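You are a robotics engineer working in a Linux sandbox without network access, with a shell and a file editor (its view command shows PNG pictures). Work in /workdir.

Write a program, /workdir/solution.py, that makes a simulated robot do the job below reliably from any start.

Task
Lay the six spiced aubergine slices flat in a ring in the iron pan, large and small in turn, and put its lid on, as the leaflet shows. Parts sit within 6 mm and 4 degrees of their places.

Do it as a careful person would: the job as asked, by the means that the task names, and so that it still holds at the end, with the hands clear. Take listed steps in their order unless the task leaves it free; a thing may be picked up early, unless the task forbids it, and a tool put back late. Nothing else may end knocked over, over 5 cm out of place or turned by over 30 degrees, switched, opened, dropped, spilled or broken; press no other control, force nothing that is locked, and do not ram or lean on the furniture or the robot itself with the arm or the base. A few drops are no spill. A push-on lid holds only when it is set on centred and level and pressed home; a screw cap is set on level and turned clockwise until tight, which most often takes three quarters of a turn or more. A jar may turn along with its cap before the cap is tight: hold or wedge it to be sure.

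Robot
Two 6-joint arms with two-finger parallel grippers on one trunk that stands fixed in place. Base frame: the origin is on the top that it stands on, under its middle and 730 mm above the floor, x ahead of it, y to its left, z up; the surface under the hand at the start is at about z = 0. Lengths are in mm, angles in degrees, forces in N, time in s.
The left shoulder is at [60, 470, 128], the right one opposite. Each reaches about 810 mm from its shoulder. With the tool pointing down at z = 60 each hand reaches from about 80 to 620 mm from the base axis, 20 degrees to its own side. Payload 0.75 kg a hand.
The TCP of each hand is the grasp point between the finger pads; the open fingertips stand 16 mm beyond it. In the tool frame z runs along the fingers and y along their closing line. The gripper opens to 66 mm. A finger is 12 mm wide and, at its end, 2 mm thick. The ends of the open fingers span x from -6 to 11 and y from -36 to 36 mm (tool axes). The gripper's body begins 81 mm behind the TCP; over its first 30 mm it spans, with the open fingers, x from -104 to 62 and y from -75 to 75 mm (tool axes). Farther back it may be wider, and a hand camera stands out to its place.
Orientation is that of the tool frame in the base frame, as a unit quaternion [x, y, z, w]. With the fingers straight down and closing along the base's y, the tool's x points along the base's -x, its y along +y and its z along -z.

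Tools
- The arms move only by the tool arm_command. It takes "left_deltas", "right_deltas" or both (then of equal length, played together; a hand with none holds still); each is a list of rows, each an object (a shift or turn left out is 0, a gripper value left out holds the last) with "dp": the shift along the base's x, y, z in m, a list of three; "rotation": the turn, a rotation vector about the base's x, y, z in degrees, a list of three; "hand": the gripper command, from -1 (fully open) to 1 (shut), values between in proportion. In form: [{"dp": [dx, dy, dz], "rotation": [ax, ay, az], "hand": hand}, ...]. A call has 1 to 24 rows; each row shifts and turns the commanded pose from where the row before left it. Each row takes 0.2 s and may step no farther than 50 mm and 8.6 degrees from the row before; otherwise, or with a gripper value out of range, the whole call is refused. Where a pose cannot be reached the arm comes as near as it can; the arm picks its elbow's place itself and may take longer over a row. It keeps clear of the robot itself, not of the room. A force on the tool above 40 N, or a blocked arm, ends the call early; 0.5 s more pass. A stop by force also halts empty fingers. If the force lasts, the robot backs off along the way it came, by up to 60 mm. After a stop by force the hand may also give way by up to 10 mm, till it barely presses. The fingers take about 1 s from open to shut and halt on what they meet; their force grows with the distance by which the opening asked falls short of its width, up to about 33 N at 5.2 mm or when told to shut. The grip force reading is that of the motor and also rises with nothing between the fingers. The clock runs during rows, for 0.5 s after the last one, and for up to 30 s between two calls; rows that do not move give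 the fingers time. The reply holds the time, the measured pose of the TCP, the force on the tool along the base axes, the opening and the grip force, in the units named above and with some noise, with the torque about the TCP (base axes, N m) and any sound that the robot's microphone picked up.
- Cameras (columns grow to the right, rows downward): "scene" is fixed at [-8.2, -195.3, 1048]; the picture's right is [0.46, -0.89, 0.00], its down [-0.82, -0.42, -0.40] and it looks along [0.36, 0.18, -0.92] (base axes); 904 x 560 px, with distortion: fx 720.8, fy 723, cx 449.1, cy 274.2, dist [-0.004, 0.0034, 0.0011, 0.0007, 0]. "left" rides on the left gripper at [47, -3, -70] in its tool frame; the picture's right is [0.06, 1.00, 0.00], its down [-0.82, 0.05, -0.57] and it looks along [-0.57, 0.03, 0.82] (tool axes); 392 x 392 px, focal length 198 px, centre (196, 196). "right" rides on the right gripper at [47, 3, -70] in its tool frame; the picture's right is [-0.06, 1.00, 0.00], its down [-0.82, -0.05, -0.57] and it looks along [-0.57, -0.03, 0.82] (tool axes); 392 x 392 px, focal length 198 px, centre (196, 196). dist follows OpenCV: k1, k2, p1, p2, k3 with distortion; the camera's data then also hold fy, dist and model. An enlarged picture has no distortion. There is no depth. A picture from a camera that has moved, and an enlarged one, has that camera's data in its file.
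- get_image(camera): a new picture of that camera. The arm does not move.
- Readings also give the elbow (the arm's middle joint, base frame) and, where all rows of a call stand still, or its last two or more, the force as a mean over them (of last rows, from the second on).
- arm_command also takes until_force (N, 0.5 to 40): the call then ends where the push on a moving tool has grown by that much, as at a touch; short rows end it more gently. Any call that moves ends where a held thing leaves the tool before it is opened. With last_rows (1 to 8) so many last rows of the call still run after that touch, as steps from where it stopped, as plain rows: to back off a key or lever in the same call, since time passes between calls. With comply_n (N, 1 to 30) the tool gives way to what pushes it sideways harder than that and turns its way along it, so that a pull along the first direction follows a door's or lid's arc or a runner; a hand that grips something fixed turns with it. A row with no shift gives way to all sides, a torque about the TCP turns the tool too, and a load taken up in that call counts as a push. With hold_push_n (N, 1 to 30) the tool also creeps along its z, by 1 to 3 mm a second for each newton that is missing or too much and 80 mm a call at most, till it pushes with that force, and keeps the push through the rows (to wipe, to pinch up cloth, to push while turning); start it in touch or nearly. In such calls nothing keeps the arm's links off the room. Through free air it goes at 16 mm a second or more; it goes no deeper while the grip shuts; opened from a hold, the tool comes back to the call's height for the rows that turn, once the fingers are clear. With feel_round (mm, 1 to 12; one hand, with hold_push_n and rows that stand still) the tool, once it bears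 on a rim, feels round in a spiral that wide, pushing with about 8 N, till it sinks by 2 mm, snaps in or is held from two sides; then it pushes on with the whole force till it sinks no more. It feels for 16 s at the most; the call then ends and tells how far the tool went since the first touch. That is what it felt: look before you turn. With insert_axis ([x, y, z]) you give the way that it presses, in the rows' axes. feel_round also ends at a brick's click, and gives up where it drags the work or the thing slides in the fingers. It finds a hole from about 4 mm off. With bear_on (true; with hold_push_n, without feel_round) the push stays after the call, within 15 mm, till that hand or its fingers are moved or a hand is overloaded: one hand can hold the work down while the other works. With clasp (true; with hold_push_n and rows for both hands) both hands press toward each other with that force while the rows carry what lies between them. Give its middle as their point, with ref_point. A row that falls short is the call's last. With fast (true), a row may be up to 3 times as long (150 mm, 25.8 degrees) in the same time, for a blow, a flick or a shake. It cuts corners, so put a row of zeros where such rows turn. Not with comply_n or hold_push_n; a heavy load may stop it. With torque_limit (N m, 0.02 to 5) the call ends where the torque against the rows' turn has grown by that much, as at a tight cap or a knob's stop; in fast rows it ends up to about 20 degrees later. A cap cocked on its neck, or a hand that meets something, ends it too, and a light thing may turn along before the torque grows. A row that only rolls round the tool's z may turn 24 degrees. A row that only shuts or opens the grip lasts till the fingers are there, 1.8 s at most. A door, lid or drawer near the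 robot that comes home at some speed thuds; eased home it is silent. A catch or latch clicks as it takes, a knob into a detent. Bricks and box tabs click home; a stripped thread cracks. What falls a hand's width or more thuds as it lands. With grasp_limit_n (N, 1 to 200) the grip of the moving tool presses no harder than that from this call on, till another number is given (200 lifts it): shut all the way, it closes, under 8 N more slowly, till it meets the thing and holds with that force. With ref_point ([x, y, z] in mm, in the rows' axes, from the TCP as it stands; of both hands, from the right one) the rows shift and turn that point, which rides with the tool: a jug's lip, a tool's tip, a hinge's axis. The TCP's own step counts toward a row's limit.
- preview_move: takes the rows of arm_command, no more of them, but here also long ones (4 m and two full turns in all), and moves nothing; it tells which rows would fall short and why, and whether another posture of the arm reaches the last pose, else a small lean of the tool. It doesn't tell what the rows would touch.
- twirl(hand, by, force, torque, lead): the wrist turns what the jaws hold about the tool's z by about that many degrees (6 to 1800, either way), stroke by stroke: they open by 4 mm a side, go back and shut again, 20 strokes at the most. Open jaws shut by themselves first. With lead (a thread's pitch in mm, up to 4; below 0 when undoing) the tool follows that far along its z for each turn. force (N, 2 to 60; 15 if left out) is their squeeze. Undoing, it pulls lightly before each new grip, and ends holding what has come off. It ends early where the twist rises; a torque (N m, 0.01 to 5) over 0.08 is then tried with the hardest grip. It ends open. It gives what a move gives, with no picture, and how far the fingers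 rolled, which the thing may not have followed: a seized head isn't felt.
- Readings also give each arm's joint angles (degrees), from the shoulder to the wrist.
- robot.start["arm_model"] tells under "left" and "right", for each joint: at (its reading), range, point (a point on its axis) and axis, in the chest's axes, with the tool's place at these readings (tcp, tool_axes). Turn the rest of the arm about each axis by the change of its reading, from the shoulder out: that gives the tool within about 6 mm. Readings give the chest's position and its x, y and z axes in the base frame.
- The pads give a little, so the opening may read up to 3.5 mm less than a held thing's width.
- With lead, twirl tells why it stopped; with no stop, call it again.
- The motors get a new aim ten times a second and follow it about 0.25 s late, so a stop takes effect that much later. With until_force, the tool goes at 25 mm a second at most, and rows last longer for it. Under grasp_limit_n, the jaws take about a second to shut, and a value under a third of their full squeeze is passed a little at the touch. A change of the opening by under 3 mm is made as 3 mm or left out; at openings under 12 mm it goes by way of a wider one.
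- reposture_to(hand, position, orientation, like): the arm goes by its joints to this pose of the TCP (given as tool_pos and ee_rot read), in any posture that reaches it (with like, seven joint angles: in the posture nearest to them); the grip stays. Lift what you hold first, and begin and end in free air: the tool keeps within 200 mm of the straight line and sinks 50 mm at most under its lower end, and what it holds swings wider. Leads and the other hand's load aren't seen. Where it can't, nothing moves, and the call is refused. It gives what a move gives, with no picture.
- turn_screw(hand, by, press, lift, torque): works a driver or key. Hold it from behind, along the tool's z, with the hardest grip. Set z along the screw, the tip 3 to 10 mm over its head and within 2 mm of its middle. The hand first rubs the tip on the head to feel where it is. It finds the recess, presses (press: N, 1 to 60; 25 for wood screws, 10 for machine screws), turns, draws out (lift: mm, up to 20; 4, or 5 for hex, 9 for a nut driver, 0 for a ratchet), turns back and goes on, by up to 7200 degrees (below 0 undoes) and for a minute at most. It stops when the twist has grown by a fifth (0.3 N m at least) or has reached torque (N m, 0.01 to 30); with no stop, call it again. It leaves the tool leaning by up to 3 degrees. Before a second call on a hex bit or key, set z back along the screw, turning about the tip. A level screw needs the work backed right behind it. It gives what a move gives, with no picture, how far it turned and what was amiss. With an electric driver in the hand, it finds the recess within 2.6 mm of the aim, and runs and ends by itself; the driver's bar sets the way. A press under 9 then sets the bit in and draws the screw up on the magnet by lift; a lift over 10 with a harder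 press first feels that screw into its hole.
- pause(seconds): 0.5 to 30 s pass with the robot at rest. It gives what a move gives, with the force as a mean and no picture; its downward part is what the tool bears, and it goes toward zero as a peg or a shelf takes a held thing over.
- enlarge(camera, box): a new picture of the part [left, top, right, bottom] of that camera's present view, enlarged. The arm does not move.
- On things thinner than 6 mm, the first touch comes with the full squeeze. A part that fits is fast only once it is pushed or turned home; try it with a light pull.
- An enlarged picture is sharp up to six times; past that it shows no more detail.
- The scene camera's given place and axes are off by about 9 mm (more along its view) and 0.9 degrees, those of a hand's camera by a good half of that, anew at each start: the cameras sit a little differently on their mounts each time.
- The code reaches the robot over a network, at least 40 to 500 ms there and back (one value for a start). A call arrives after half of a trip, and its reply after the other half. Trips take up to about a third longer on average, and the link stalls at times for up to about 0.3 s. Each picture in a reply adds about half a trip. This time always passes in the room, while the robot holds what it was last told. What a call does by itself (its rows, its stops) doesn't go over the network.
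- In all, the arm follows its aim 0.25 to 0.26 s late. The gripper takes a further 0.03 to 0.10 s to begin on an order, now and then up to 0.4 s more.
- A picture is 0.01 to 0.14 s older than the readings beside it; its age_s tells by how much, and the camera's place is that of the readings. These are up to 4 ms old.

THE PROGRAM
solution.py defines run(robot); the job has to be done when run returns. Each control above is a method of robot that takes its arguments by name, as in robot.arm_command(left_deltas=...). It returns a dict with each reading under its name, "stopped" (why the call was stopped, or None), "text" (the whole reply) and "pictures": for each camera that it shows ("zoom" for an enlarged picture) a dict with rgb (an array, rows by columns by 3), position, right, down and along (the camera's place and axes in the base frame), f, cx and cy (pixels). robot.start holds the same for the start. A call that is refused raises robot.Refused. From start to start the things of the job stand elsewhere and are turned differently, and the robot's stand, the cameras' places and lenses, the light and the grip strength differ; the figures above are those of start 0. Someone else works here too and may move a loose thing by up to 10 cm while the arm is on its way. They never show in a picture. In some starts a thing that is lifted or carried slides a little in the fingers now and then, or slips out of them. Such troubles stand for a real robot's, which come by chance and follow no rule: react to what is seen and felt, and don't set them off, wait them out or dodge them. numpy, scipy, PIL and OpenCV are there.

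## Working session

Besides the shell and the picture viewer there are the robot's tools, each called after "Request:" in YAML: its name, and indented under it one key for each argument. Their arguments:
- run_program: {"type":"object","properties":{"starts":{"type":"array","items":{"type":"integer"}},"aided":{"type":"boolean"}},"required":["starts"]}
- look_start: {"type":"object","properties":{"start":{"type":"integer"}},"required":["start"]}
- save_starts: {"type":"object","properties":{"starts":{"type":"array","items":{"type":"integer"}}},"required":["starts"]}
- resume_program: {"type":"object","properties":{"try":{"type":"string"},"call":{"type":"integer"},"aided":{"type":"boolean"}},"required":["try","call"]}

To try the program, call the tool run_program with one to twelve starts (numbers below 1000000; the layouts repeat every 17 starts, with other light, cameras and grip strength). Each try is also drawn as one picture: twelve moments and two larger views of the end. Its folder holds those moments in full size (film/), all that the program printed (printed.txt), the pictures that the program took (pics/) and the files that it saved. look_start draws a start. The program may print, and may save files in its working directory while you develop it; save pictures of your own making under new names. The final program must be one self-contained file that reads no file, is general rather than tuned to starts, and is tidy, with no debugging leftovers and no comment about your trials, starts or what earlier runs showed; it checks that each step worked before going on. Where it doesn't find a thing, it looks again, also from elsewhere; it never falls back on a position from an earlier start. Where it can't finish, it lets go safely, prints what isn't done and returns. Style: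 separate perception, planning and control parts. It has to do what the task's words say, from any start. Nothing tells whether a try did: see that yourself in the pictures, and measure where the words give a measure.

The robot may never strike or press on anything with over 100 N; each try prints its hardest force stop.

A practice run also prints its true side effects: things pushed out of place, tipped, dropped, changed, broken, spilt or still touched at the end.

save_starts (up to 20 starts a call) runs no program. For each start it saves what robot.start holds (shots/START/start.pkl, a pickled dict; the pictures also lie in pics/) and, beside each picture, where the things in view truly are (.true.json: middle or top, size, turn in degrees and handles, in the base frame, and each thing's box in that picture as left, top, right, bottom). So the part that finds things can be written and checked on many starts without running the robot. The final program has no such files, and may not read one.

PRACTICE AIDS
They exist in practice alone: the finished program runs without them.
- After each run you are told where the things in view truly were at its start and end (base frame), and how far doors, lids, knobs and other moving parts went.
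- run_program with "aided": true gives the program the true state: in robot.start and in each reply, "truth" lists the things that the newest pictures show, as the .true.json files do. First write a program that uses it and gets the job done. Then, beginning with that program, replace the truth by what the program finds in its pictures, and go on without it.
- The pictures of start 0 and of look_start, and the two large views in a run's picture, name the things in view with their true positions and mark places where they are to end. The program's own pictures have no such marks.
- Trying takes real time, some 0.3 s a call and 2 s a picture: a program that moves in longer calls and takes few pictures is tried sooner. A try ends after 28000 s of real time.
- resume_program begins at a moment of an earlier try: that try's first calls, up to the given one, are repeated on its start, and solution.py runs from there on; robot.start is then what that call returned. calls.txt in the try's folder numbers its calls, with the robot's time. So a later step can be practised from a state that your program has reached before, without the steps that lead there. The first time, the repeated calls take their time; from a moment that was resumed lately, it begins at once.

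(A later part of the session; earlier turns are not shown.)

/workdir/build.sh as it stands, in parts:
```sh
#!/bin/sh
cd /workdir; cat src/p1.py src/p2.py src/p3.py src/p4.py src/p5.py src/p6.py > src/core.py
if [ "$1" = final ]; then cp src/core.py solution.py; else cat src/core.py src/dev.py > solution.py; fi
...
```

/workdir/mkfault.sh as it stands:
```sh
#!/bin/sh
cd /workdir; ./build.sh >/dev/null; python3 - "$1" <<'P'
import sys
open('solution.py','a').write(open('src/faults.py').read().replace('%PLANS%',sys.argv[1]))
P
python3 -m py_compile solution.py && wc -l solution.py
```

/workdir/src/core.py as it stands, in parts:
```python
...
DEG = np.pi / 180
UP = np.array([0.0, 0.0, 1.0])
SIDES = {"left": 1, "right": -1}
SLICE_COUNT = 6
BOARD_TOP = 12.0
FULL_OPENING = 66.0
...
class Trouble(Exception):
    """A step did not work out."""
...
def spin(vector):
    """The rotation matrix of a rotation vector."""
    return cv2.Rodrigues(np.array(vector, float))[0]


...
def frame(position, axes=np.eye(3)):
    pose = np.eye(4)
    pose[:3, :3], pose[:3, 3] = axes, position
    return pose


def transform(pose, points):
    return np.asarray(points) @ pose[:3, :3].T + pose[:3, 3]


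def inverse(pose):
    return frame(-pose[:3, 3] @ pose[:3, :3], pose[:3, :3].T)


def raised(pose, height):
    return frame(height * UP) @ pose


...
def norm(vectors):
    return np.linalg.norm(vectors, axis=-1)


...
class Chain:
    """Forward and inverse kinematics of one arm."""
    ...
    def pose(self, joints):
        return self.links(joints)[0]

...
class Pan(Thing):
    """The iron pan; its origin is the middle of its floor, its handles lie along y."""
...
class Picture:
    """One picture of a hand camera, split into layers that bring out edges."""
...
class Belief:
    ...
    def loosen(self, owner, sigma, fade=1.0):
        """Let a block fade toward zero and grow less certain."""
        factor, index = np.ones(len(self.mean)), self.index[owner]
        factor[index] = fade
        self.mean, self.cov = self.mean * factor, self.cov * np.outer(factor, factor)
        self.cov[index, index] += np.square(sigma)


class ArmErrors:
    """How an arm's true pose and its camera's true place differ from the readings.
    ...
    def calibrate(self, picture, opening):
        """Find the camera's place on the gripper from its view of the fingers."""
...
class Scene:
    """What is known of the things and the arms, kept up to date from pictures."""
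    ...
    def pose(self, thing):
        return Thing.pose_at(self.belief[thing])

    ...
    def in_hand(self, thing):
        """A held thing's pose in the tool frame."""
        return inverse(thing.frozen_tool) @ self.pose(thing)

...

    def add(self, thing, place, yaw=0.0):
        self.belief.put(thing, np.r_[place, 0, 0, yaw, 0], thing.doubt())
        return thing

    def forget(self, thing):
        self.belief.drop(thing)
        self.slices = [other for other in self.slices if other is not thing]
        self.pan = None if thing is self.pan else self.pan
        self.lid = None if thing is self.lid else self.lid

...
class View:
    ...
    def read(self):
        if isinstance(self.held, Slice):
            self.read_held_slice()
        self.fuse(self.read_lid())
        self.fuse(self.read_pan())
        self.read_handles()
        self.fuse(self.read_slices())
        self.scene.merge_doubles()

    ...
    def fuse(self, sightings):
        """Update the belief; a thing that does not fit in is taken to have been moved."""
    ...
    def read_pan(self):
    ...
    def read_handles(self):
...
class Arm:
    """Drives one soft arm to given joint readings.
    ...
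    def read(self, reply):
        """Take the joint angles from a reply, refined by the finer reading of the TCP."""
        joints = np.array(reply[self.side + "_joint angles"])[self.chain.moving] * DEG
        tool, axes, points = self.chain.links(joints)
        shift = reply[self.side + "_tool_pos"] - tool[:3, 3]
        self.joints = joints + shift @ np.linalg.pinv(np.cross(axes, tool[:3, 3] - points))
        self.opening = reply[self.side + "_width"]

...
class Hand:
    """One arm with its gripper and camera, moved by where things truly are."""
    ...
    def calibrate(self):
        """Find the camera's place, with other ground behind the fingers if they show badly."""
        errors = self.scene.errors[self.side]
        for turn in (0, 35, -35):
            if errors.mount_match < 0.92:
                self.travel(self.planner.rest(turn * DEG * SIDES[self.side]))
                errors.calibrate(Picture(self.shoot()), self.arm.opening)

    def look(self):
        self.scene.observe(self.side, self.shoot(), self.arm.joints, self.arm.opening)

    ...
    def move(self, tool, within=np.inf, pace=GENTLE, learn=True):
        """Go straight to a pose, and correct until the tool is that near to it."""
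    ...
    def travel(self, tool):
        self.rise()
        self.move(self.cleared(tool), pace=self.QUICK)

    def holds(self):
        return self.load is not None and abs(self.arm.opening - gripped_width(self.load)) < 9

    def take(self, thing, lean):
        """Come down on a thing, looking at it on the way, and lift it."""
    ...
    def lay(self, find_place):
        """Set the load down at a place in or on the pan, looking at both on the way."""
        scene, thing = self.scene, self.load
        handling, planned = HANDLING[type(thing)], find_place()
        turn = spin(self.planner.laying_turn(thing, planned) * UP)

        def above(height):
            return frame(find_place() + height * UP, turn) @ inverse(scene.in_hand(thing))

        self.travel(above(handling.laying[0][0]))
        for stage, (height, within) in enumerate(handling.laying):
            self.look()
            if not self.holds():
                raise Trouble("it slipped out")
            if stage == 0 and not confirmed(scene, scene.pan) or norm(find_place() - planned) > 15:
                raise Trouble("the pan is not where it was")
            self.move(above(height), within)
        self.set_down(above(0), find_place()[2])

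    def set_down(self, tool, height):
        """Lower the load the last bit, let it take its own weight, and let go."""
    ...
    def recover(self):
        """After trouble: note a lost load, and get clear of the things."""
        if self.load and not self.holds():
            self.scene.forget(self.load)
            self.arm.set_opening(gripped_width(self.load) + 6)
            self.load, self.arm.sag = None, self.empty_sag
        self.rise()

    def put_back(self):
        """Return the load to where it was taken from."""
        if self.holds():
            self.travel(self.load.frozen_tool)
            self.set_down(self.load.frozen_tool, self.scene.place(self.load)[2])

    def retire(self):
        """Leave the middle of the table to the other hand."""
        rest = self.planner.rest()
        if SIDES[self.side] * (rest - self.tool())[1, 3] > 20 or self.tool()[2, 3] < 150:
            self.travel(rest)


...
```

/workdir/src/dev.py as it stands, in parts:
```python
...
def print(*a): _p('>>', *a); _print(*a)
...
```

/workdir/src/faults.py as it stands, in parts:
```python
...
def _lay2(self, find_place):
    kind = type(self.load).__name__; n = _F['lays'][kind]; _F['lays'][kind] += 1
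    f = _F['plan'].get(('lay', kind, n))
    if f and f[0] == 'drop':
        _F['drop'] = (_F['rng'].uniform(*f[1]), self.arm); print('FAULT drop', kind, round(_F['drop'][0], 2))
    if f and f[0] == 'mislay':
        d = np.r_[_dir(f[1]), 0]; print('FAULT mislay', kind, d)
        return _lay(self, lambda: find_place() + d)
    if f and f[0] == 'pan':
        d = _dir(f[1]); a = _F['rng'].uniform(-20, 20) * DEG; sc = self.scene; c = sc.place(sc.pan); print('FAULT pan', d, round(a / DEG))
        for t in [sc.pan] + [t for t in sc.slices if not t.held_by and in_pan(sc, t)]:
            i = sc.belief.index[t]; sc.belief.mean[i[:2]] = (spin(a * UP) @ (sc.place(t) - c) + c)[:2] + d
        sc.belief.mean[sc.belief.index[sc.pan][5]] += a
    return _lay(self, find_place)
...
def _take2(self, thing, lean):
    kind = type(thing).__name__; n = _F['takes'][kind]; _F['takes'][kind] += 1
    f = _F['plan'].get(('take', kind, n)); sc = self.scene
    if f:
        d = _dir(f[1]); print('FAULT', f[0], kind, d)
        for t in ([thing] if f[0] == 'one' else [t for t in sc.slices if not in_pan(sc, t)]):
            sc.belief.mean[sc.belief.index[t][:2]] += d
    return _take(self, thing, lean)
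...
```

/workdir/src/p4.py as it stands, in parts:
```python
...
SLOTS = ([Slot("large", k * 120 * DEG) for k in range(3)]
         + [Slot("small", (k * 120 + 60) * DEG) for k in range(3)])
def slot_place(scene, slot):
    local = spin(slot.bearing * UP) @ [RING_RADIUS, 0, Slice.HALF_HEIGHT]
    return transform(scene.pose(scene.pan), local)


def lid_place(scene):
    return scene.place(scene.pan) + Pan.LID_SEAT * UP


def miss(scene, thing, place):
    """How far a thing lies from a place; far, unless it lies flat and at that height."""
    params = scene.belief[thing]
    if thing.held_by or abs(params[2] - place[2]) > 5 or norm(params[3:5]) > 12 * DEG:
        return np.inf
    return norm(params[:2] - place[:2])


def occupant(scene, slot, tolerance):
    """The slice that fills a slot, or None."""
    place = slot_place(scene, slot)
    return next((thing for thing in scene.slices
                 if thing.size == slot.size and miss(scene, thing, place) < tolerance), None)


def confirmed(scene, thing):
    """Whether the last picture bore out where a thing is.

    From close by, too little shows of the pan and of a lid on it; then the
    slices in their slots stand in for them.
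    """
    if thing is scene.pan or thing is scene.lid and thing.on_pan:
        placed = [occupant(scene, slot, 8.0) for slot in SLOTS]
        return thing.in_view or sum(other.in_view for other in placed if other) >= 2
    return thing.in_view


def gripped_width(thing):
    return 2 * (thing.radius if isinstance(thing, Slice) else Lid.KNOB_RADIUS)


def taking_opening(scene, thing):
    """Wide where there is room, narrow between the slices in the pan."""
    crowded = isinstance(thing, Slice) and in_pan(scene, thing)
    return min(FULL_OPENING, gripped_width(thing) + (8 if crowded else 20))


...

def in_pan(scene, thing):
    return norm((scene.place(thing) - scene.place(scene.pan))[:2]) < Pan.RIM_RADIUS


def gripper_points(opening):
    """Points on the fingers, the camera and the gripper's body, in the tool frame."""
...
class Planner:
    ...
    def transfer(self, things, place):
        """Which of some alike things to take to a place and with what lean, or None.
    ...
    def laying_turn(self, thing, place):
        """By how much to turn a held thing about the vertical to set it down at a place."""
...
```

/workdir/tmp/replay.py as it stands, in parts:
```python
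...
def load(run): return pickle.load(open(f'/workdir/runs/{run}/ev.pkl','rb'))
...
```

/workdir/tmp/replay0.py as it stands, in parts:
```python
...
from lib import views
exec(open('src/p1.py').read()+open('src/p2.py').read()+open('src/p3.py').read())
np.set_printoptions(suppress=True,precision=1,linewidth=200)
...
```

```bash
cd /workdir; grep -v '    move' runs/017_start1/dev.txt | sed -n '6,70p' | cut -c1-230; echo ======; grep -v '    move' runs/017_start0/dev.txt | sed -n '/FAULT pan/,+30p' | cut -c1-230
```

```text
  pic 3 t=19 l [289.3 322.7 222.5] d [-0.8  1.3 -1.2] n=6 Pan:0.31/0.94 lar:1.00/1.00 lar:1.00/1.00 lar:1.00/1.00 sma:1.00/1.00 sma:1.00/1.00 sma:1.00/1.00
TAKE lar [336.6 227.8  24.9   0.1  -0.   -0.   -0. ] lean 9 cost 0.0
  pic 4 t=26 l [337.2 226.4 105.4] d [-0.3 -0.7 -0.2] n=6 lar:0.53/1.00 lar:1.00/1.00 sma:0.55/1.00 sma:0.33/1.00 sma:0.80/1.00
  pic 5 t=28 l [339.  226.   59.1] d [-0.1 -0.3  0.1] n=6 lar:0.50/1.00 lar:1.00/1.00 sma:0.35/1.00
  width 54.0
  pic 6 t=39 l [348.4 -49.7  95.4] d [ 0.4 -0.4 -0.2] n=6 lar:0.70/1.00 Pan:0.17/0.90 held [ 2.2  0.1 10.2] [ 0.7 -0.6]
  pic 7 t=41 l [348.8 -51.2  59.5] d [-0.2 -0.2 -0.5] n=6 lar:0.70/1.00 Pan:0.13/1.00 held [ 2.2 -0.1  9.9] [ 0.4 -0.7]
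  EST [1.1, 99.0, 99.0, 63.9, 99.0, 65.0] pan [347.3  13.8 -88.4]
  pic 8 t=48 l [351.9 -50.2  99.2] d [0.6 0.3 0.1] n=6 Pan:0.26/0.93 lar:1.00/1.00
>> FAULT one Slice [30.1 11.3]
TAKE lar [277.1 320.2  24.7  -0.1   0.    0.    0.1] lean 0 cost 0.0
  pic 9 t=56 l [281.6 317.8 112. ] d [-0.3  0.8 -0.1] n=6 lar:1.00/1.00 sma:1.00/1.00 sma:0.53/1.00 sma:0.78/1.00 lar:1.00/1.00
  width 66.1
  EST [1.7, 99.0, 99.0, 64.2, 99.0, 65.4] pan [347.5  14.  -88.5]
>> Trouble: it is no longer there
  pic 10 t=60 l [312.6  75.7 219.9] d [0.2 0.4 1.5] n=6 Pan:0.80/0.92 lar:0.72/1.00 lar:1.00/1.00
TAKE lar [246.9 309.1  24.6  -0.   -0.2  -0.    0. ] lean 0 cost 0.0
  pic 11 t=66 l [249.5 306.2 109.7] d [-0.3  0.1 -0.7] n=6 sma:0.60/1.00 sma:0.45/1.00 lar:1.00/1.00
  pic 12 t=68 l [249.  306.9  57. ] d [ 0.  -0.2 -0.1] n=6 sma:0.55/1.00 sma:0.42/1.00 lar:1.00/1.00
  width 55.5
>> FAULT mislay Slice [-1.7 -5.8  0. ]
  pic 13 t=79 l [403.6  42.5  92.5] d [ 0.3 -0.3 -1. ] n=6 lar:0.75/0.97 Pan:0.24/0.91 lar:0.45/1.00 held [ 2.4 -0.3 10.9] [-0.3  0.1]
  pic 14 t=84 l [403.   41.6  58.8] d [-0.5 -0.5 -0.5] n=6 lar:0.75/0.97 Pan:0.20/0.90 held [ 2.1 -0.1 11.3] [-0.7 -0.5]
  EST [2.1, 6.7, 99.0, 57.5, 66.2, 65.5] pan [347.9  14.2 -88.6]
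  pic 15 t=96 l [402.6  41.8  97.4] d [0.4 0.2 0.4] n=6 Pan:0.33/0.98 lar:0.53/1.00 lar:1.00/1.00
TAKE lar [401.1  41.1  24.   -0.   -0.   -0.    0.1] lean 9 cost 0.4
  pic 16 t=101 l [403.5  40.5 108. ] d [0.2 0.1 0.5] n=6 Pan:0.32/0.92 lar:0.62/1.00 lar:1.00/1.00
  pic 17 t=105 l [400.6  40.3  57.6] d [-0.5 -0.5 -0.7] n=6 Pan:0.24/0.88 lar:1.00/1.00
  width 54.7
  pic 18 t=114 l [404.9  50.  105.8] d [0.3 0.4 0.4] n=6 lar:0.72/0.90 Pan:0.19/0.98 lar:0.35/1.00 held [ 2.3 -0.7 11.8] [-0.  -0.1]
  pic 19 t=116 l [402.8  47.2  64. ] d [-0.7 -0.3 -0.1] n=6 lar:0.70/1.00 Pan:0.21/0.85 held [ 2.3 -0.5 11.6] [ 0.2 -0.4]
  EST [2.2, 0.6, 99.0, 63.4, 64.4, 65.3] pan [348.3  14.4 -88.6]
  pic 20 t=124 l [403.6  48.5  97.9] d [ 0.4  0.1 -0.1] n=6 Pan:0.30/0.97 lar:0.35/1.00 lar:1.00/1.00
TAKE lar [425.9 229.5  24.9  -0.4  -1.    0.    0.1] lean 0 cost 0.4
  pic 21 t=130 l [429.  229.5 110.2] d [-0.   0.5  0.3] n=6 lar:1.00/1.00 sma:1.00/1.00
  pic 22 t=132 l [429.1 229.3  60.7] d [-0.3 -0.1  0. ] n=6 lar:1.00/1.00 sma:0.50/1.00
  width 54.0
>> FAULT pan [44.8  1. ] 19
  pic 23 t=142 l [332.5  22.6 101.7] d [ 0.3 -0.3 -0.6] n=6 lar:0.72/0.66 Pan:0.33/0.93 held [ 3.2 -0.5  8.8] [-0.7 -3.1]
  EST [46.3, 45.4, 99.0, 51.7, 99.0, 99.0] pan [347.7  15.2 -69.5]
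>> Trouble: the pan is not where it was
  pic 24 t=145 l [311.9  77.6 222.5] d [-0.1  1.3  2. ] n=6 lar:0.72/1.00 Pan:0.53/0.86 held [ 3.  -0.5 12.6] [-1.  -2.8]
  EST [66.9, 35.5, 99.0, 33.7, 88.8, 99.0] pan [347.8  15.2 -88.5]
>> Trouble: there is no room to set it down
  pic 25 t=147 l [311.   76.4 224.4] d [-0.7  0.3  0.4] n=6 lar:0.72/1.00 Pan:0.53/0.88 held [ 3.  -0.6 12.8] [-1.  -2.7]
  EST [67.6, 36.2, 99.0, 34.0, 89.6, 99.0] pan [347.   15.1 -88.5]
>> Trouble: there is no room to set it down
  pic 26 t=149 l [312.1  75.7 222.5] d [-0.1 -0.2 -0.2] n=6 lar:0.72/1.00 Pan:0.55/0.88 held [ 2.9 -0.6 12.9] [-1.1 -2.6]
>> FAULT mislay Slice [8.4 2.2 0. ]
  EST [68.1, 36.6, 99.0, 34.2, 90.2, 99.0] pan [346.5  15.1 -88.4]
>> Trouble: there is no room to set it down
  pic 27 t=151 l [309.4  77.  221.6] d [-0.1 -0.  -0. ] n=6 lar:0.72/1.00 Pan:0.62/0.90 held [ 2.8 -0.6 13. ] [-1.1 -2.7]
  EST [68.3, 36.9, 99.0, 34.4, 90.4, 99.0] pan [346.3  15.1 -88.3]
>> Trouble: there is no room to set it down
  pic 28 t=153 l [310.   74.5 221.7] d [-0.2  0.2  0.2] n=6 lar:0.72/1.00 Pan:0.55/0.89 held [ 2.8 -0.6 13. ] [-1.2 -2.6]
  EST [68.4, 37.1, 99.0, 34.4, 90.6, 99.0] pan [346.1  15.  -88.3]
>> Trouble: there is no room to set it down
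  pic 29 t=156 l [309.3  76.8 221.9] d [ 0.1 -0.3 -0.1] n=6 lar:0.72/1.00 Pan:0.59/0.89 held [ 2.8 -0.6 13. ] [-1.2 -2.6]
  EST [68.6, 37.2, 99.0, 34.5, 90.8, 99.0] pan [345.9  15.  -88.3]
>> Trouble: there is no room to set it down
  pic 30 t=158 l [311.4  75.3 223. ] d [-0.1  0.1  0.1] n=6 lar:0.72/1.00 Pan:0.55/0.88 held [ 2.8 -0.6 13. ] [-1.2 -2.5]
  EST [68.6, 37.3, 99.0, 34.5, 90.9, 99.0] pan [345.9  15.  -88.3]
>> Trouble: there is no room to set it down
  EST [68.6, 37.3, 99.0, 34.5, 90.9, 99.0] pan [345.9  15.  -88.3]
>> Not done: the ring of slices and the lid
======
>> FAULT pan [ 2.8 22.9] 3
  pic 23 t=170 l [294.   73.4 100.5] d [ 1.6  0.5 -1.1] n=6 lar:0.70/0.96 Pan:0.66/0.89 lar:0.80/0.97 held [ 1.7 -0.3 11.4] [-0.3 -1.2]
  EST [2.1, 21.6, 99.0, 66.1, 59.2, 62.8] pan [349.7  24.7 -84.9]
>> Trouble: the pan is not where it was
  pic 24 t=173 l [313.9  80.8 225.8] d [-0.5  0.   1.4] n=6 lar:0.70/0.96 Pan:0.48/0.86 held [ 1.7 -0.4 11.6] [-0.7 -1.2]
  pic 25 t=177 l [405.3  57.5 101.2] d [ 0.9  0.3 -0.6] n=6 lar:0.70/1.00 Pan:0.30/0.88 lar:0.35/1.00 held [ 1.5 -0.3 11.6] [-0.5 -1.7]
  pic 26 t=179 l [405.2  57.5  62.6] d [ 0.1  0.1 -0.3] n=6 lar:0.70/1.00 Pan:0.27/0.91 lar:0.60/1.00 held [ 1.4 -0.3 11.6] [-0.5 -1.9]
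  EST [1.2, 24.7, 99.0, 63.2, 56.1, 65.2] pan [349.4  24.5 -87.9]
>> Trouble: the hand does not get there
  pic 27 t=198 l [314.7  82.3 229.5] d [-1.2 -0.1  1.1] n=6 lar:0.70/1.00 Pan:0.49/0.88 held [ 1.4 -0.3  9.6] [-0.7 -2.3]
  pic 28 t=202 l [402.2  57.3 100.5] d [ 0.8  0.5 -0.7] n=6 lar:0.70/1.00 Pan:0.35/0.89 lar:0.42/1.00 held [ 1.4 -0.3  9.2] [-0.7 -2.6]
  pic 29 t=204 l [404.6  57.9  59.7] d [ 0.2  0.2 -0.1] n=6 lar:0.70/1.00 Pan:0.28/0.91 lar:0.75/0.97 held [ 1.5 -0.3  8.9] [-0.8 -2.8]
  EST [1.3, 24.7, 99.0, 63.2, 56.2, 65.2] pan [349.1  24.5 -88. ]
>> Trouble: the hand does not get there
  pic 30 t=225 l [313.6  83.6 228.3] d [-1.3 -0.2  0.9] n=6 lar:0.70/1.00 Pan:0.49/0.87 held [ 1.5 -0.4  9. ] [-0.9 -3.1]
>> FAULT mislay Slice [-6.1 -1.5  0. ]
  pic 31 t=229 l [396.9  54.9 101.4] d [ 0.7  0.4 -0.8] n=5 lar:0.70/0.93 Pan:0.38/0.88 lar:0.57/1.00 held [ 1.5 -0.3  9. ] [-0.8 -3.1]
  pic 32 t=232 l [398.4  56.3  58.7] d [-0.   0.2 -0.2] n=5 lar:0.70/1.00 Pan:0.33/0.92 lar:1.00/1.00 held [ 1.5 -0.3  8.9] [-0.9 -3.3]
  EST [1.1, 99.0, 99.0, 63.3, 99.0, 65.1] pan [349.   24.6 -88. ]
>> Trouble: the hand does not get there
  pic 33 t=253 l [315.   83.4 227.9] d [-1.  -0.4  0.7] n=5 lar:0.70/1.00 Pan:0.52/0.88 held [ 1.6 -0.3  9. ] [-1.  -3.4]
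  pic 34 t=259 l [403.8  58.4 101.1] d [ 0.6  0.6 -0.9] n=6 lar:0.70/1.00 Pan:0.20/0.98 lar:0.38/1.00 lar:0.42/1.00 held [ 1.6 -0.4  9. ] [-1.1 -3.4]
  pic 35 t=262 l [404.8  58.6  59.9] d [ 0.1  0.2 -0.4] n=6 lar:0.70/1.00 Pan:0.19/0.94 lar:0.42/1.00 held [ 1.4 -0.4  9. ] [-1.2 -3.6]
  EST [1.1, 11.7, 99.0, 63.3, 53.1, 65.0] pan [349.1  24.3 -88.1]
>> Trouble: the hand does not get there
  pic 36 t=285 l [314.8  83.5 227.3] d [-1.  -0.6  1. ] n=6 lar:0.70/1.00 Pan:0.52/0.88 held [ 1.5 -0.4  9. ] [-1.3 -3.6]
  pic 37 t=289 l [406.6  59.   99.3] d [ 0.5  0.6 -0.9] n=6 lar:0.70/1.00 Pan:0.21/0.95 lar:0.53/1.00 lar:0.50/0.95 held [ 1.5 -0.5  9. ] [-1.4 -3.7]
  pic 38 t=293 l [405.8  58.2  57.8] d [ 0.3  0.1 -0.1] n=6 lar:0.70/1.00 Pan:0.21/0.88 lar:0.45/1.00 held [ 1.4 -0.5  9. ] [-1.4 -3.8]
  EST [1.1, 1.3, 98.5, 62.8, 52.4, 65.1] pan [349.1  24.1 -88.2]
  pic 39 t=305 l [404.1  57.6  94.2] d [-0.9 -0.3 -0.4] n=6 Pan:0.32/0.91 lar:1.00/0.95 lar:0.53/0.95 lar:0.50/1.00
>> FAULT tray Slice [ 23.4 -61.2]
```

```bash
cd /workdir; ls runs/005_start15 runs/006_start15 runs/007_start2 | head -40; for r in 005_start15 005_start4 006_start15 007_start2 007_start5; do echo == $r; tail -3 runs/$r/printed.txt | cut -c1-200; wc -l runs/$r/calls.txt; done; python3 tmp/replay.py tmp/a.png 017_start1:23,24 017_start0:24,26
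```

```text
runs/005_start15:
calls.txt
film
film.png
log.pkl
pics
printed.txt
solution.py

runs/006_start15:
calls.txt
film
film.png
log.pkl
pics
printed.txt
solution.py

runs/007_start2:
calls.txt
film
film.png
log.pkl
pics
printed.txt
solution.py
== 005_start15
64 runs/005_start15/calls.txt
== 005_start4
64 runs/005_start4/calls.txt
== 006_start15
0 33.0 0.0
0.4 20.1 0.1
0.8 6.0 0.0
42 runs/006_start15/calls.txt
== 007_start2
[ 349. -352.    0.]
[ 349. -352.    0.]
15 runs/007_start2/calls.txt
== 007_start5
[ 344. -324.    0.]
[ 344. -324.    0.]
STOP stopped in row 10 (right hand): the arm was blocked (upper arm on something outside); the commanded pose is now the measured one
15 runs/007_start5/calls.txt
pic 23 l [332.9  22.  101.7] n=6 lar:0.72/0.66 Pan:0.31/0.95 held [ 3.2 -0.5  8.8] [-0.7 -3.1]
pic 24 l [312.3  77.1 222.5] n=6 lar:0.72/1.00 Pan:0.56/0.87 held [ 3.  -0.5 12.6] [-1.  -2.8]
pic 24 l [312.4  79.9 226. ] n=6 lar:0.70/0.96 Pan:0.52/0.88 held [ 1.7 -0.4 11.6] [-0.7 -1.2]
pic 26 l [403.1  55.9  62.6] n=6 lar:0.70/1.00 Pan:0.31/0.92 lar:0.60/1.00 held [ 1.4 -0.3 11.6] [-0.5 -1.9]
```

View /workdir/tmp/a.png

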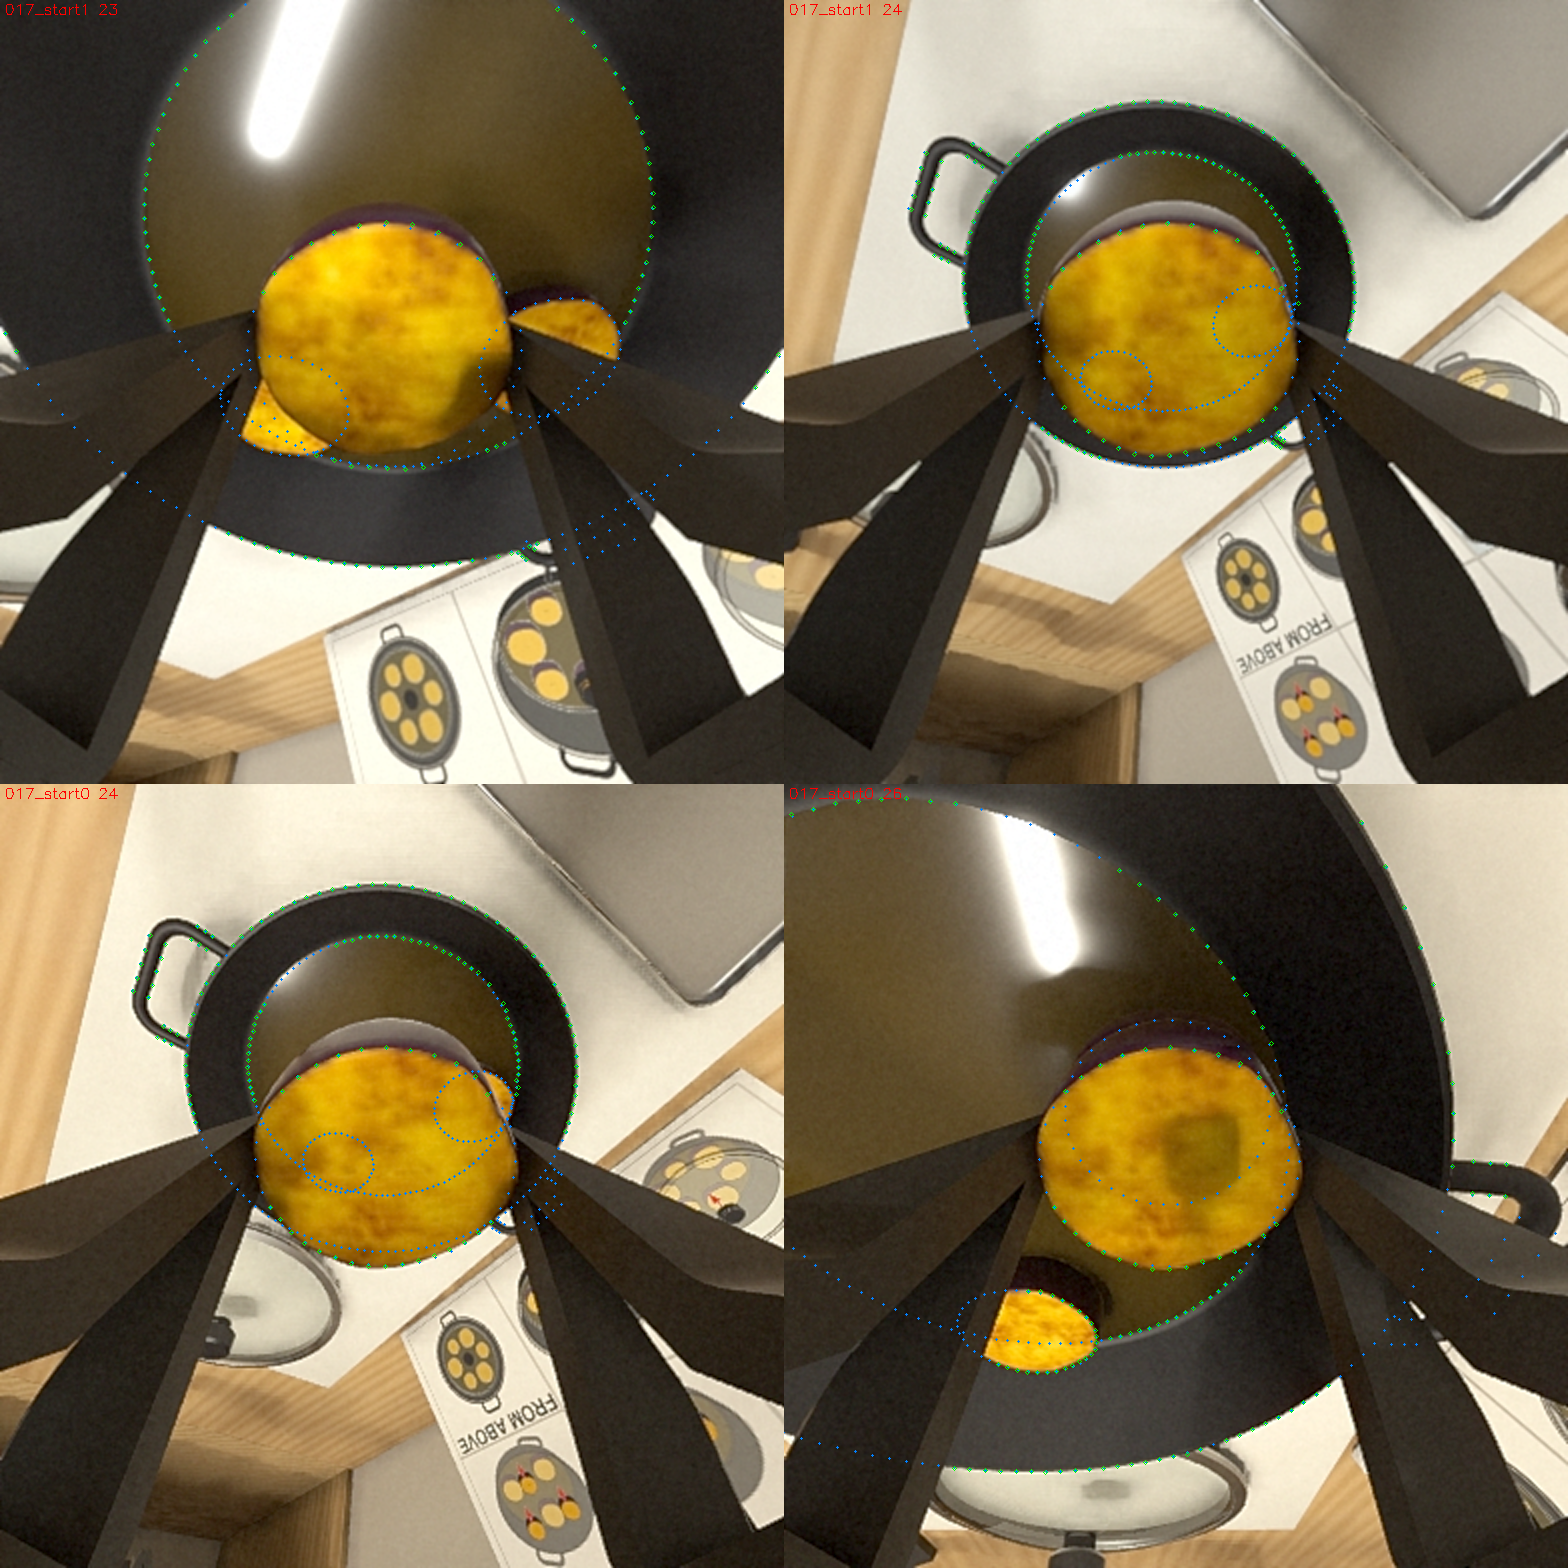

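```bash
cd /workdir; python3 - <<'E'
import pickle,numpy as np
for r in '005_start15 005_start4 006_start15 007_start2 007_start5'.split():
    L=pickle.load(open(f'runs/{r}/log.pkl','rb')); print(r,type(L),len(L))
    last=None
    def find(x):
        if isinstance(x,dict):
            if 'truth' in x: return x
            for v in x.values():
                f=find(v)
                if f: return f
        if isinstance(x,(list,tuple)):
            for v in x:
                if isinstance(v,(dict,list,tuple)):
                    f=find(v)
                    if f: return f
    for i,x in enumerate(L):
        f=find(x)
        if not f: continue
        l=[t['centre'] for t in f['truth'] if 'lid' in t['name']]
        if l and l!=last: print('  ',i,f.get('time_s'),l,f.get('right_tool_pos'),f.get('left_tool_pos')); last=l
E
```

```text
005_start15 <class 'list'> 65
   0 0.0 [[327.0, -319.0, 43.0]] [394.6, -470.1, 202.2] [313.4, 401.3, 293.2]
005_start4 <class 'list'> 65
   0 0.0 [[387.0, -355.0, 43.0]] [394.5, -469.7, 201.8] [334.7, 332.4, 264.3]
   54 60.0 [[424.0, -273.0, 43.0]] [385.4, -353.4, 112.7] [291.4, 415.1, 247.8]
   55 None [[425.0, -271.0, 43.0]] None None
   56 62.5 [[426.0, -269.0, 43.0]] [385.8, -354.6, 191.5] [291.4, 415.2, 247.8]
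006_start15 <class 'list'> 43
   0 0.0 [[327.0, -319.0, 43.0]] [394.6, -470.1, 202.2] [313.4, 401.3, 293.2]
   14 17.6 [[343.0, -265.0, 43.0]] [257.8, -321.3, 112.6] [394.3, 299.0, 108.3]
007_start2 <class 'list'> 16
   0 0.0 [[349.0, -352.0, 43.0]] [394.6, -469.8, 202.1] [299.2, 387.3, 302.2]
007_start5 <class 'list'> 16
   0 0.0 [[344.0, -324.0, 43.0]] [394.9, -470.0, 202.2] [325.8, 412.1, 306.9]
```

```bash
cd /workdir; python3 - <<'E'
def sub(p,a,b):
    s=open(p).read(); assert s.count(a)==1,(p,a,s.count(a)); open(p,'w').write(s.replace(a,b))
sub('src/p3.py','''    def add(self, thing, place, yaw=0.0):''','''    def contents(self):
        """The slices that rest in the pan, each with its place in the pan's frame."""
        if not self.pan:
            return {}
        places = {thing: transform(inverse(self.pose(self.pan)), self.place(thing))
                  for thing in self.slices if not thing.held_by}
        return {thing: at for thing, at in places.items() if norm(at[:2]) < Pan.RIM_RADIUS}

    def carry_along(self, contents):
        """If the pan has been moved, what lay in it has gone with it."""
        for thing, local in contents.items():
            place = transform(self.pose(self.pan), local)
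            if norm(place - self.place(thing)) > 6:
                self.belief.mean[self.belief.index[thing][:2]] = place[:2]
                self.belief.loosen(thing, np.r_[4, 4, np.zeros(5)])

    def add(self, thing, place, yaw=0.0):''')
sub('src/p3.py','''        self.fuse(self.read_pan())
        self.read_handles()
''','''        contents = self.scene.contents()
        self.fuse(self.read_pan())
        self.read_handles()
        self.scene.carry_along(contents)
''')
sub('src/p4.py','''def confirmed(scene, thing):''','''def obstructed(scene, thing, place):
    """Whether another slice lies where a slice is to go."""
    return isinstance(thing, Slice) and any(
        norm((scene.place(other) - place)[:2]) < other.radius + thing.radius + 1
        for other in scene.slices if other is not thing and not other.held_by)


def confirmed(scene, thing):''')
sub('src/p4.py','''    crowded = isinstance(thing, Slice) and in_pan(scene, thing)
    return min(FULL_OPENING, gripped_width(thing) + (8 if crowded else 20))''','''    return min(FULL_OPENING, gripped_width(thing) + (8 if thing in scene.contents() else 20))''')
sub('src/p4.py','''def in_pan(scene, thing):
    return norm((scene.place(thing) - scene.place(scene.pan))[:2]) < Pan.RIM_RADIUS


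''','')
sub('src/p5.py','''                raise Trouble("the pan is not where it was")
''','''                raise Trouble("the pan is not where it was")
            if obstructed(scene, thing, find_place()):
                raise Trouble("its place is taken")
''')
sub('src/p5.py','''    def put_back(self):
        """Return the load to where it was taken from."""
        if self.holds():
            self.travel(self.load.frozen_tool)
            self.set_down(self.load.frozen_tool, self.scene.place(self.load)[2])

    def retire(self):
        """Leave the middle of the table to the other hand."""
        rest = self.planner.rest()
        if SIDES[self.side] * (rest - self.tool())[1, 3] > 20 or self.tool()[2, 3] < 150:
            self.travel(rest)
''','''    def put_down(self, place):
        """Set the load down at a free place where millimetres do not count."""
        turn = spin(self.planner.laying_turn(self.load, place) * UP)
        tool = frame(place, turn) @ inverse(self.scene.in_hand(self.load))
        self.travel(tool)
        self.move(raised(tool, 8), within=3)
        self.set_down(tool, place[2])

    def put_back(self):
        """Return the load, if there is one, to where it was taken from."""
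        if self.holds():
            self.put_down(self.scene.place(self.load))

    def retire(self):
        """Leave the middle of the table to the other hand; a load stays low."""
        rest = self.planner.rest()
        if self.load:
            self.travel(frame(rest[:3, 3] * [1, 0.9, 0], self.tool()[:3, :3]))
        elif SIDES[self.side] * (rest - self.tool())[1, 3] > 20 or self.tool()[2, 3] < 150:
            self.travel(rest)
''')
E
cat > src/p6.py <<'E'

# ---------------------------------------------------------------------------
# The job
# ---------------------------------------------------------------------------

class Job:
    """Large slices, small slices, lid: each step is checked and redone if need be."""

    # Spots that the hands look at in turn, with y counted toward the hand's own side.
    MIDDLE_SPOTS = [(350, 30), (350, 170), (350, -110), (230, 30), (450, 30)]
    SIDE_SPOTS = [(350, 280), (290, 330), (430, 220), (230, 170), (450, 400), (350, 30),
                  (220, 30), (350, -110), (350, 480)]
    SLICE_AIM, LID_AIM, ALLOWED = 3.7, 4.5, 5.5
    MOST_STEPS, MOST_TROUBLES = 45, 12

    def __init__(self, robot):
        start, arms, errors = robot.start, {}, {}
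        for side in SIDES:
            chain = Chain(start["arm_model"][side], np.array(start["chest position"]))
            picture = Picture(start["pictures"][side])
            arms[side] = Arm(robot, side, chain)
            errors[side] = ArmErrors(chain, chain.tool, picture.read_camera)
            errors[side].calibrate(picture, arms[side].opening)
        self.scene = Scene(errors)
        self.hands = [Hand(robot, arms[side], self.scene) for side in SIDES]
        self.hand, self.acquainted = self.hands[0], []
        self.tries = dict.fromkeys(SLOTS + ["lid"], 0)
        self.ring_done = self.lid_done = False
        self.lid_home = None

    def run(self):
        """Take step after step; after trouble, get clear and look the pan over first."""
        troubles, troubled = 0, False
        for _ in range(self.MOST_STEPS):
            try:
                if troubled:
                    self.hand.recover()
                    self.survey()
                    troubled = False
                if self.ring_done:
                    self.lid_step()
                else:
                    self.ring_step()
            except Trouble as trouble:
                print("Trouble:", trouble)
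                troubles, troubled = troubles + 1, True
            if self.lid_done or troubles > self.MOST_TROUBLES:
                return

    def finish(self):
        for hand in sorted(self.hands, key=lambda hand: hand is not self.hand):
            for action in (hand.recover, hand.put_back, hand.retire):
                try:
                    action()
                except Trouble as trouble:
                    print("While clearing the hands:", trouble)
        parts = {"the ring of slices": self.ring_done, "the lid": self.lid_done}
        undone = [name for name, done in parts.items() if not done]
        print("Not done: " + " and ".join(undone) if undone else "Done.")

    # Finding things

    def use(self, hand):
        """Make a hand the working one; it first learns its errors from views of the pan."""
        if hand is not self.hand or not self.acquainted:
            self.other(hand).retire()
        self.hand = hand
        if hand not in self.acquainted:
            hand.calibrate()
            self.find_pan()
            for distance, turn in ((280, -35), (230, 35)):
                self.look_at(self.scene.pan, distance, turn)
            self.acquainted.append(hand)

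    def other(self, hand):
        return next(other for other in self.hands if other is not hand)

    def load(self):
        return self.hands[0].load or self.hands[1].load

    def look_at(self, thing, distance=300, turn=0):
        self.hand.look_at(self.scene.place(thing), distance, turn * DEG)

    def search(self, spots, found):
        for x, y in spots:
            self.hand.look_at([x, y * SIDES[self.hand.side], BOARD_TOP])
            if found():
                return True
        return False

    def find(self, found, name):
        """Look about with one hand and then the other until something has been found."""
        if found():
            return
        for hand in (self.hand, self.other(self.hand)):
            self.use(hand)
            if self.search(self.SIDE_SPOTS, found):
                return
        raise Trouble(name + " is not to be seen")

    def find_pan(self):
        scene = self.scene

        def seen():
            return scene.pan is not None and scene.pan.in_view

        if scene.pan:
            self.look_at(scene.pan)
        if not (seen() or self.search(self.MIDDLE_SPOTS, seen)):
            raise Trouble("the pan is not to be seen")
        for turn in (50, -50, 20, -20, 80, -80):
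            if scene.pan.handles_found:
                return
            self.look_at(scene.pan, 300, turn)
        raise Trouble("the pan's handles are not to be seen")

    def survey(self):
        """Look the pan over with an empty hand, and forget the slices that are not in it."""
        scene = self.scene
        self.use(self.other(self.hand) if self.hand.load else self.hand)
        self.find_pan()
        unseen = set(scene.contents())
        for turn in (-30, 30):
            self.look_at(scene.pan, 230, turn)
            unseen = {thing for thing in unseen if not thing.in_view}
        if not scene.pan.covered:
            for thing in unseen:
                scene.forget(thing)

    # Moving things

    def pick(self, things, place):
        """Get one of some things into a hand that can take it to a place."""
        if self.load():
            return self.use(next(hand for hand in self.hands if hand.load))
        start = self.scene.place(things[0])
        for hand in sorted(self.hands, key=lambda hand: hand.planner.distance(start)
                           - 150 * (hand is self.hand)):
            plan = hand.planner.transfer(things, place)
            if plan:
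                self.use(hand)
                return hand.take(*plan)
        raise Trouble("neither hand can take it there")

    def bring(self, things, target, find_place):
        self.pick(things, find_place())
        self.hand.lay(find_place)
        self.tries[target] += 1

    def tolerance(self, target):
        """Aim well inside the allowance, but do not fuss for ever."""
        if self.tries[target] >= 3 or target != "lid" and self.ring_done:
            return self.ALLOWED
        return self.LID_AIM if target == "lid" else self.SLICE_AIM

    # The ring

    def open_slots(self):
        return [slot for slot in SLOTS if not occupant(self.scene, slot, self.tolerance(slot))]

    def loose_slices(self, size=None):
        placed = [occupant(self.scene, slot, self.tolerance(slot)) for slot in SLOTS]
        return [thing for thing in self.scene.slices
                if thing not in placed and size in (None, thing.size)]

    def next_slices(self):
        """The slices to choose from: one that is held, or astray in the pan, goes first."""
        scene = self.scene
        if self.load():
            return [self.load()]
        astray = [thing for thing in self.loose_slices() if thing in scene.contents()
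                  and free_slots(scene, self.open_slots(), thing)]
        if astray:
            return [max(astray, key=lambda thing: scene.place(thing)[2])]
        size = self.open_slots()[0].size
        self.find(lambda: self.loose_slices(size), "a " + size + " slice")
        return self.loose_slices(size)

    def ring_step(self):
        """Lay one slice, or see that the whole ring is right."""
        scene = self.scene
        self.use(self.hand)
        if not scene.pan.handles_found or not self.open_slots():
            self.survey()
            self.ring_done = not self.open_slots()
            return
        if len(scene.slices) < SLICE_COUNT and not self.load():
            self.search(self.SIDE_SPOTS, lambda: len(scene.slices) >= SLICE_COUNT)
            if not self.open_slots():
                return
        things = self.next_slices()
        slots = free_slots(scene, self.open_slots(), things[0])
        if not slots:
            if self.load():
                self.pick(things, None)
                self.hand.put_back()
            raise Trouble("no place is free for it")
        if things[0] in scene.contents():
            slot = min(slots, key=lambda s: norm(slot_place(scene, s) - scene.place(things[0])))
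        else:
            slot = max(slots, key=lambda s: self.hands[0].planner.distance(slot_place(scene, s)))
        self.bring(things, slot, lambda: slot_place(scene, slot))
        self.hand.look()

    # The lid

    def inspect_lid(self):
        """Look at the lid from several sides; whether it was seen."""
        sights = 0
        for turn in (-25, 25, 0):
            self.look_at(self.scene.lid, 260, turn)
            sights += self.scene.lid.in_view
            if sights > self.scene.lid.on_pan:
                break
        return sights > 0

    def reopen_ring(self):
        """Go back to the ring, with the lid out of the way."""
        scene = self.scene
        if scene.pan.covered:
            self.pick([scene.lid], self.lid_home)
            self.hand.put_down(self.lid_home)
        self.ring_done = False
        self.survey()

    def lid_step(self):
        """Put the lid on, or see that it sits right over a ring that is still right."""
        scene = self.scene
        if not scene.lid_wanted:
            self.use(self.other(self.hand))
            scene.lid_wanted = True
        self.find(lambda: scene.lid, "the lid")
        if not self.load():
            if not self.inspect_lid():
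                return scene.forget(scene.lid)
            if self.lid_home is None:
                self.lid_home = scene.place(scene.lid)
            if self.open_slots():
                self.survey()
            if self.open_slots():
                return self.reopen_ring()
            self.lid_done = miss(scene, scene.lid, lid_place(scene)) < self.tolerance("lid")
        if not self.lid_done:
            self.bring([scene.lid], "lid", lambda: lid_place(scene))


def run(robot):
    job = Job(robot)
    try:
        job.run()
    except robot.Refused as refusal:
        print("The robot refused a call:", refusal)
    finally:
        job.finish()
E
python3 - <<'E'
def sub(p,a,b):
    s=open(p).read(); assert s.count(a)==1,(p,a,s.count(a)); open(p,'w').write(s.replace(a,b))
sub('src/p4.py','''def confirmed(scene, thing):''','''def free_slots(scene, slots, thing):
    """Those of some slots that suit a slice and that no other one is in the way of."""
    return [slot for slot in slots
            if slot.size == thing.size and not obstructed(scene, thing, slot_place(scene, slot))]


def confirmed(scene, thing):''')
s=open('src/faults.py').read()
s=s.replace('[t for t in sc.slices if not t.held_by and in_pan(sc, t)]','list(sc.contents())').replace('if not in_pan(sc, t)','if t not in sc.contents()')
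open('src/faults.py','w').write(s)
E
./mkfault.sh "{('lay','Slice',1):('mislay',(6,10)),('lay','Slice',3):('pan',(20,70)),('take','Slice',5):('tray',(30,80)),('lay','Slice',6):('mislay',(6,9)),('take','Lid',0):('one',(30,90)),('lay','Lid',0):('pan',(20,60)),('lay','Lid',1):('mislay',(7,14))}"; python3 -m pyflakes src/core.py 2>&1 | head
```

```text
1821 solution.py
python3.13: No module named pyflakes
```

Request:
look_start:
  start: 5

```text
time_s: 0.0
left_tool_pos: [325.8, 412.1, 306.9]
left_ee_rot: [-0.001, 1.0, 0.001, -0.009]
left_wrist_force: [0.0, 0.9, -0.8]
left_moment: [0.0, -0.01, -0.03]
left_width: 66.1
left_gripper_force: 0.1
left_joint angles: [12.2, -14.2, 0.0, 90.1, 0.1, 105.1, 12.3]
left_elbow: [44.9, 473.0, 432.9]
right_tool_pos: [394.9, -470.0, 202.2]
right_ee_rot: [-0.001, 1.0, -0.001, -0.01]
right_wrist_force: [0.3, -1.2, 0.5]
right_moment: [-0.01, -0.04, 0.01]
right_width: 66.1
right_gripper_force: 0.1
right_joint angles: [0.0, -3.7, 0.0, 99.3, -0.1, 85.6, -0.1]
right_elbow: [100.0, -469.9, 430.9]
chest position: [-0.1, -0.0, 127.9]
chest axes: [[1.0, 0.0, 0.0], [0.0, 1.0, 0.0], [0.0, 0.0, 1.0]]
pictures: runs/018_start5/pics/000_scene.png, runs/018_start5/pics/000_right.png, runs/018_start5/pics/000_left.png
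```

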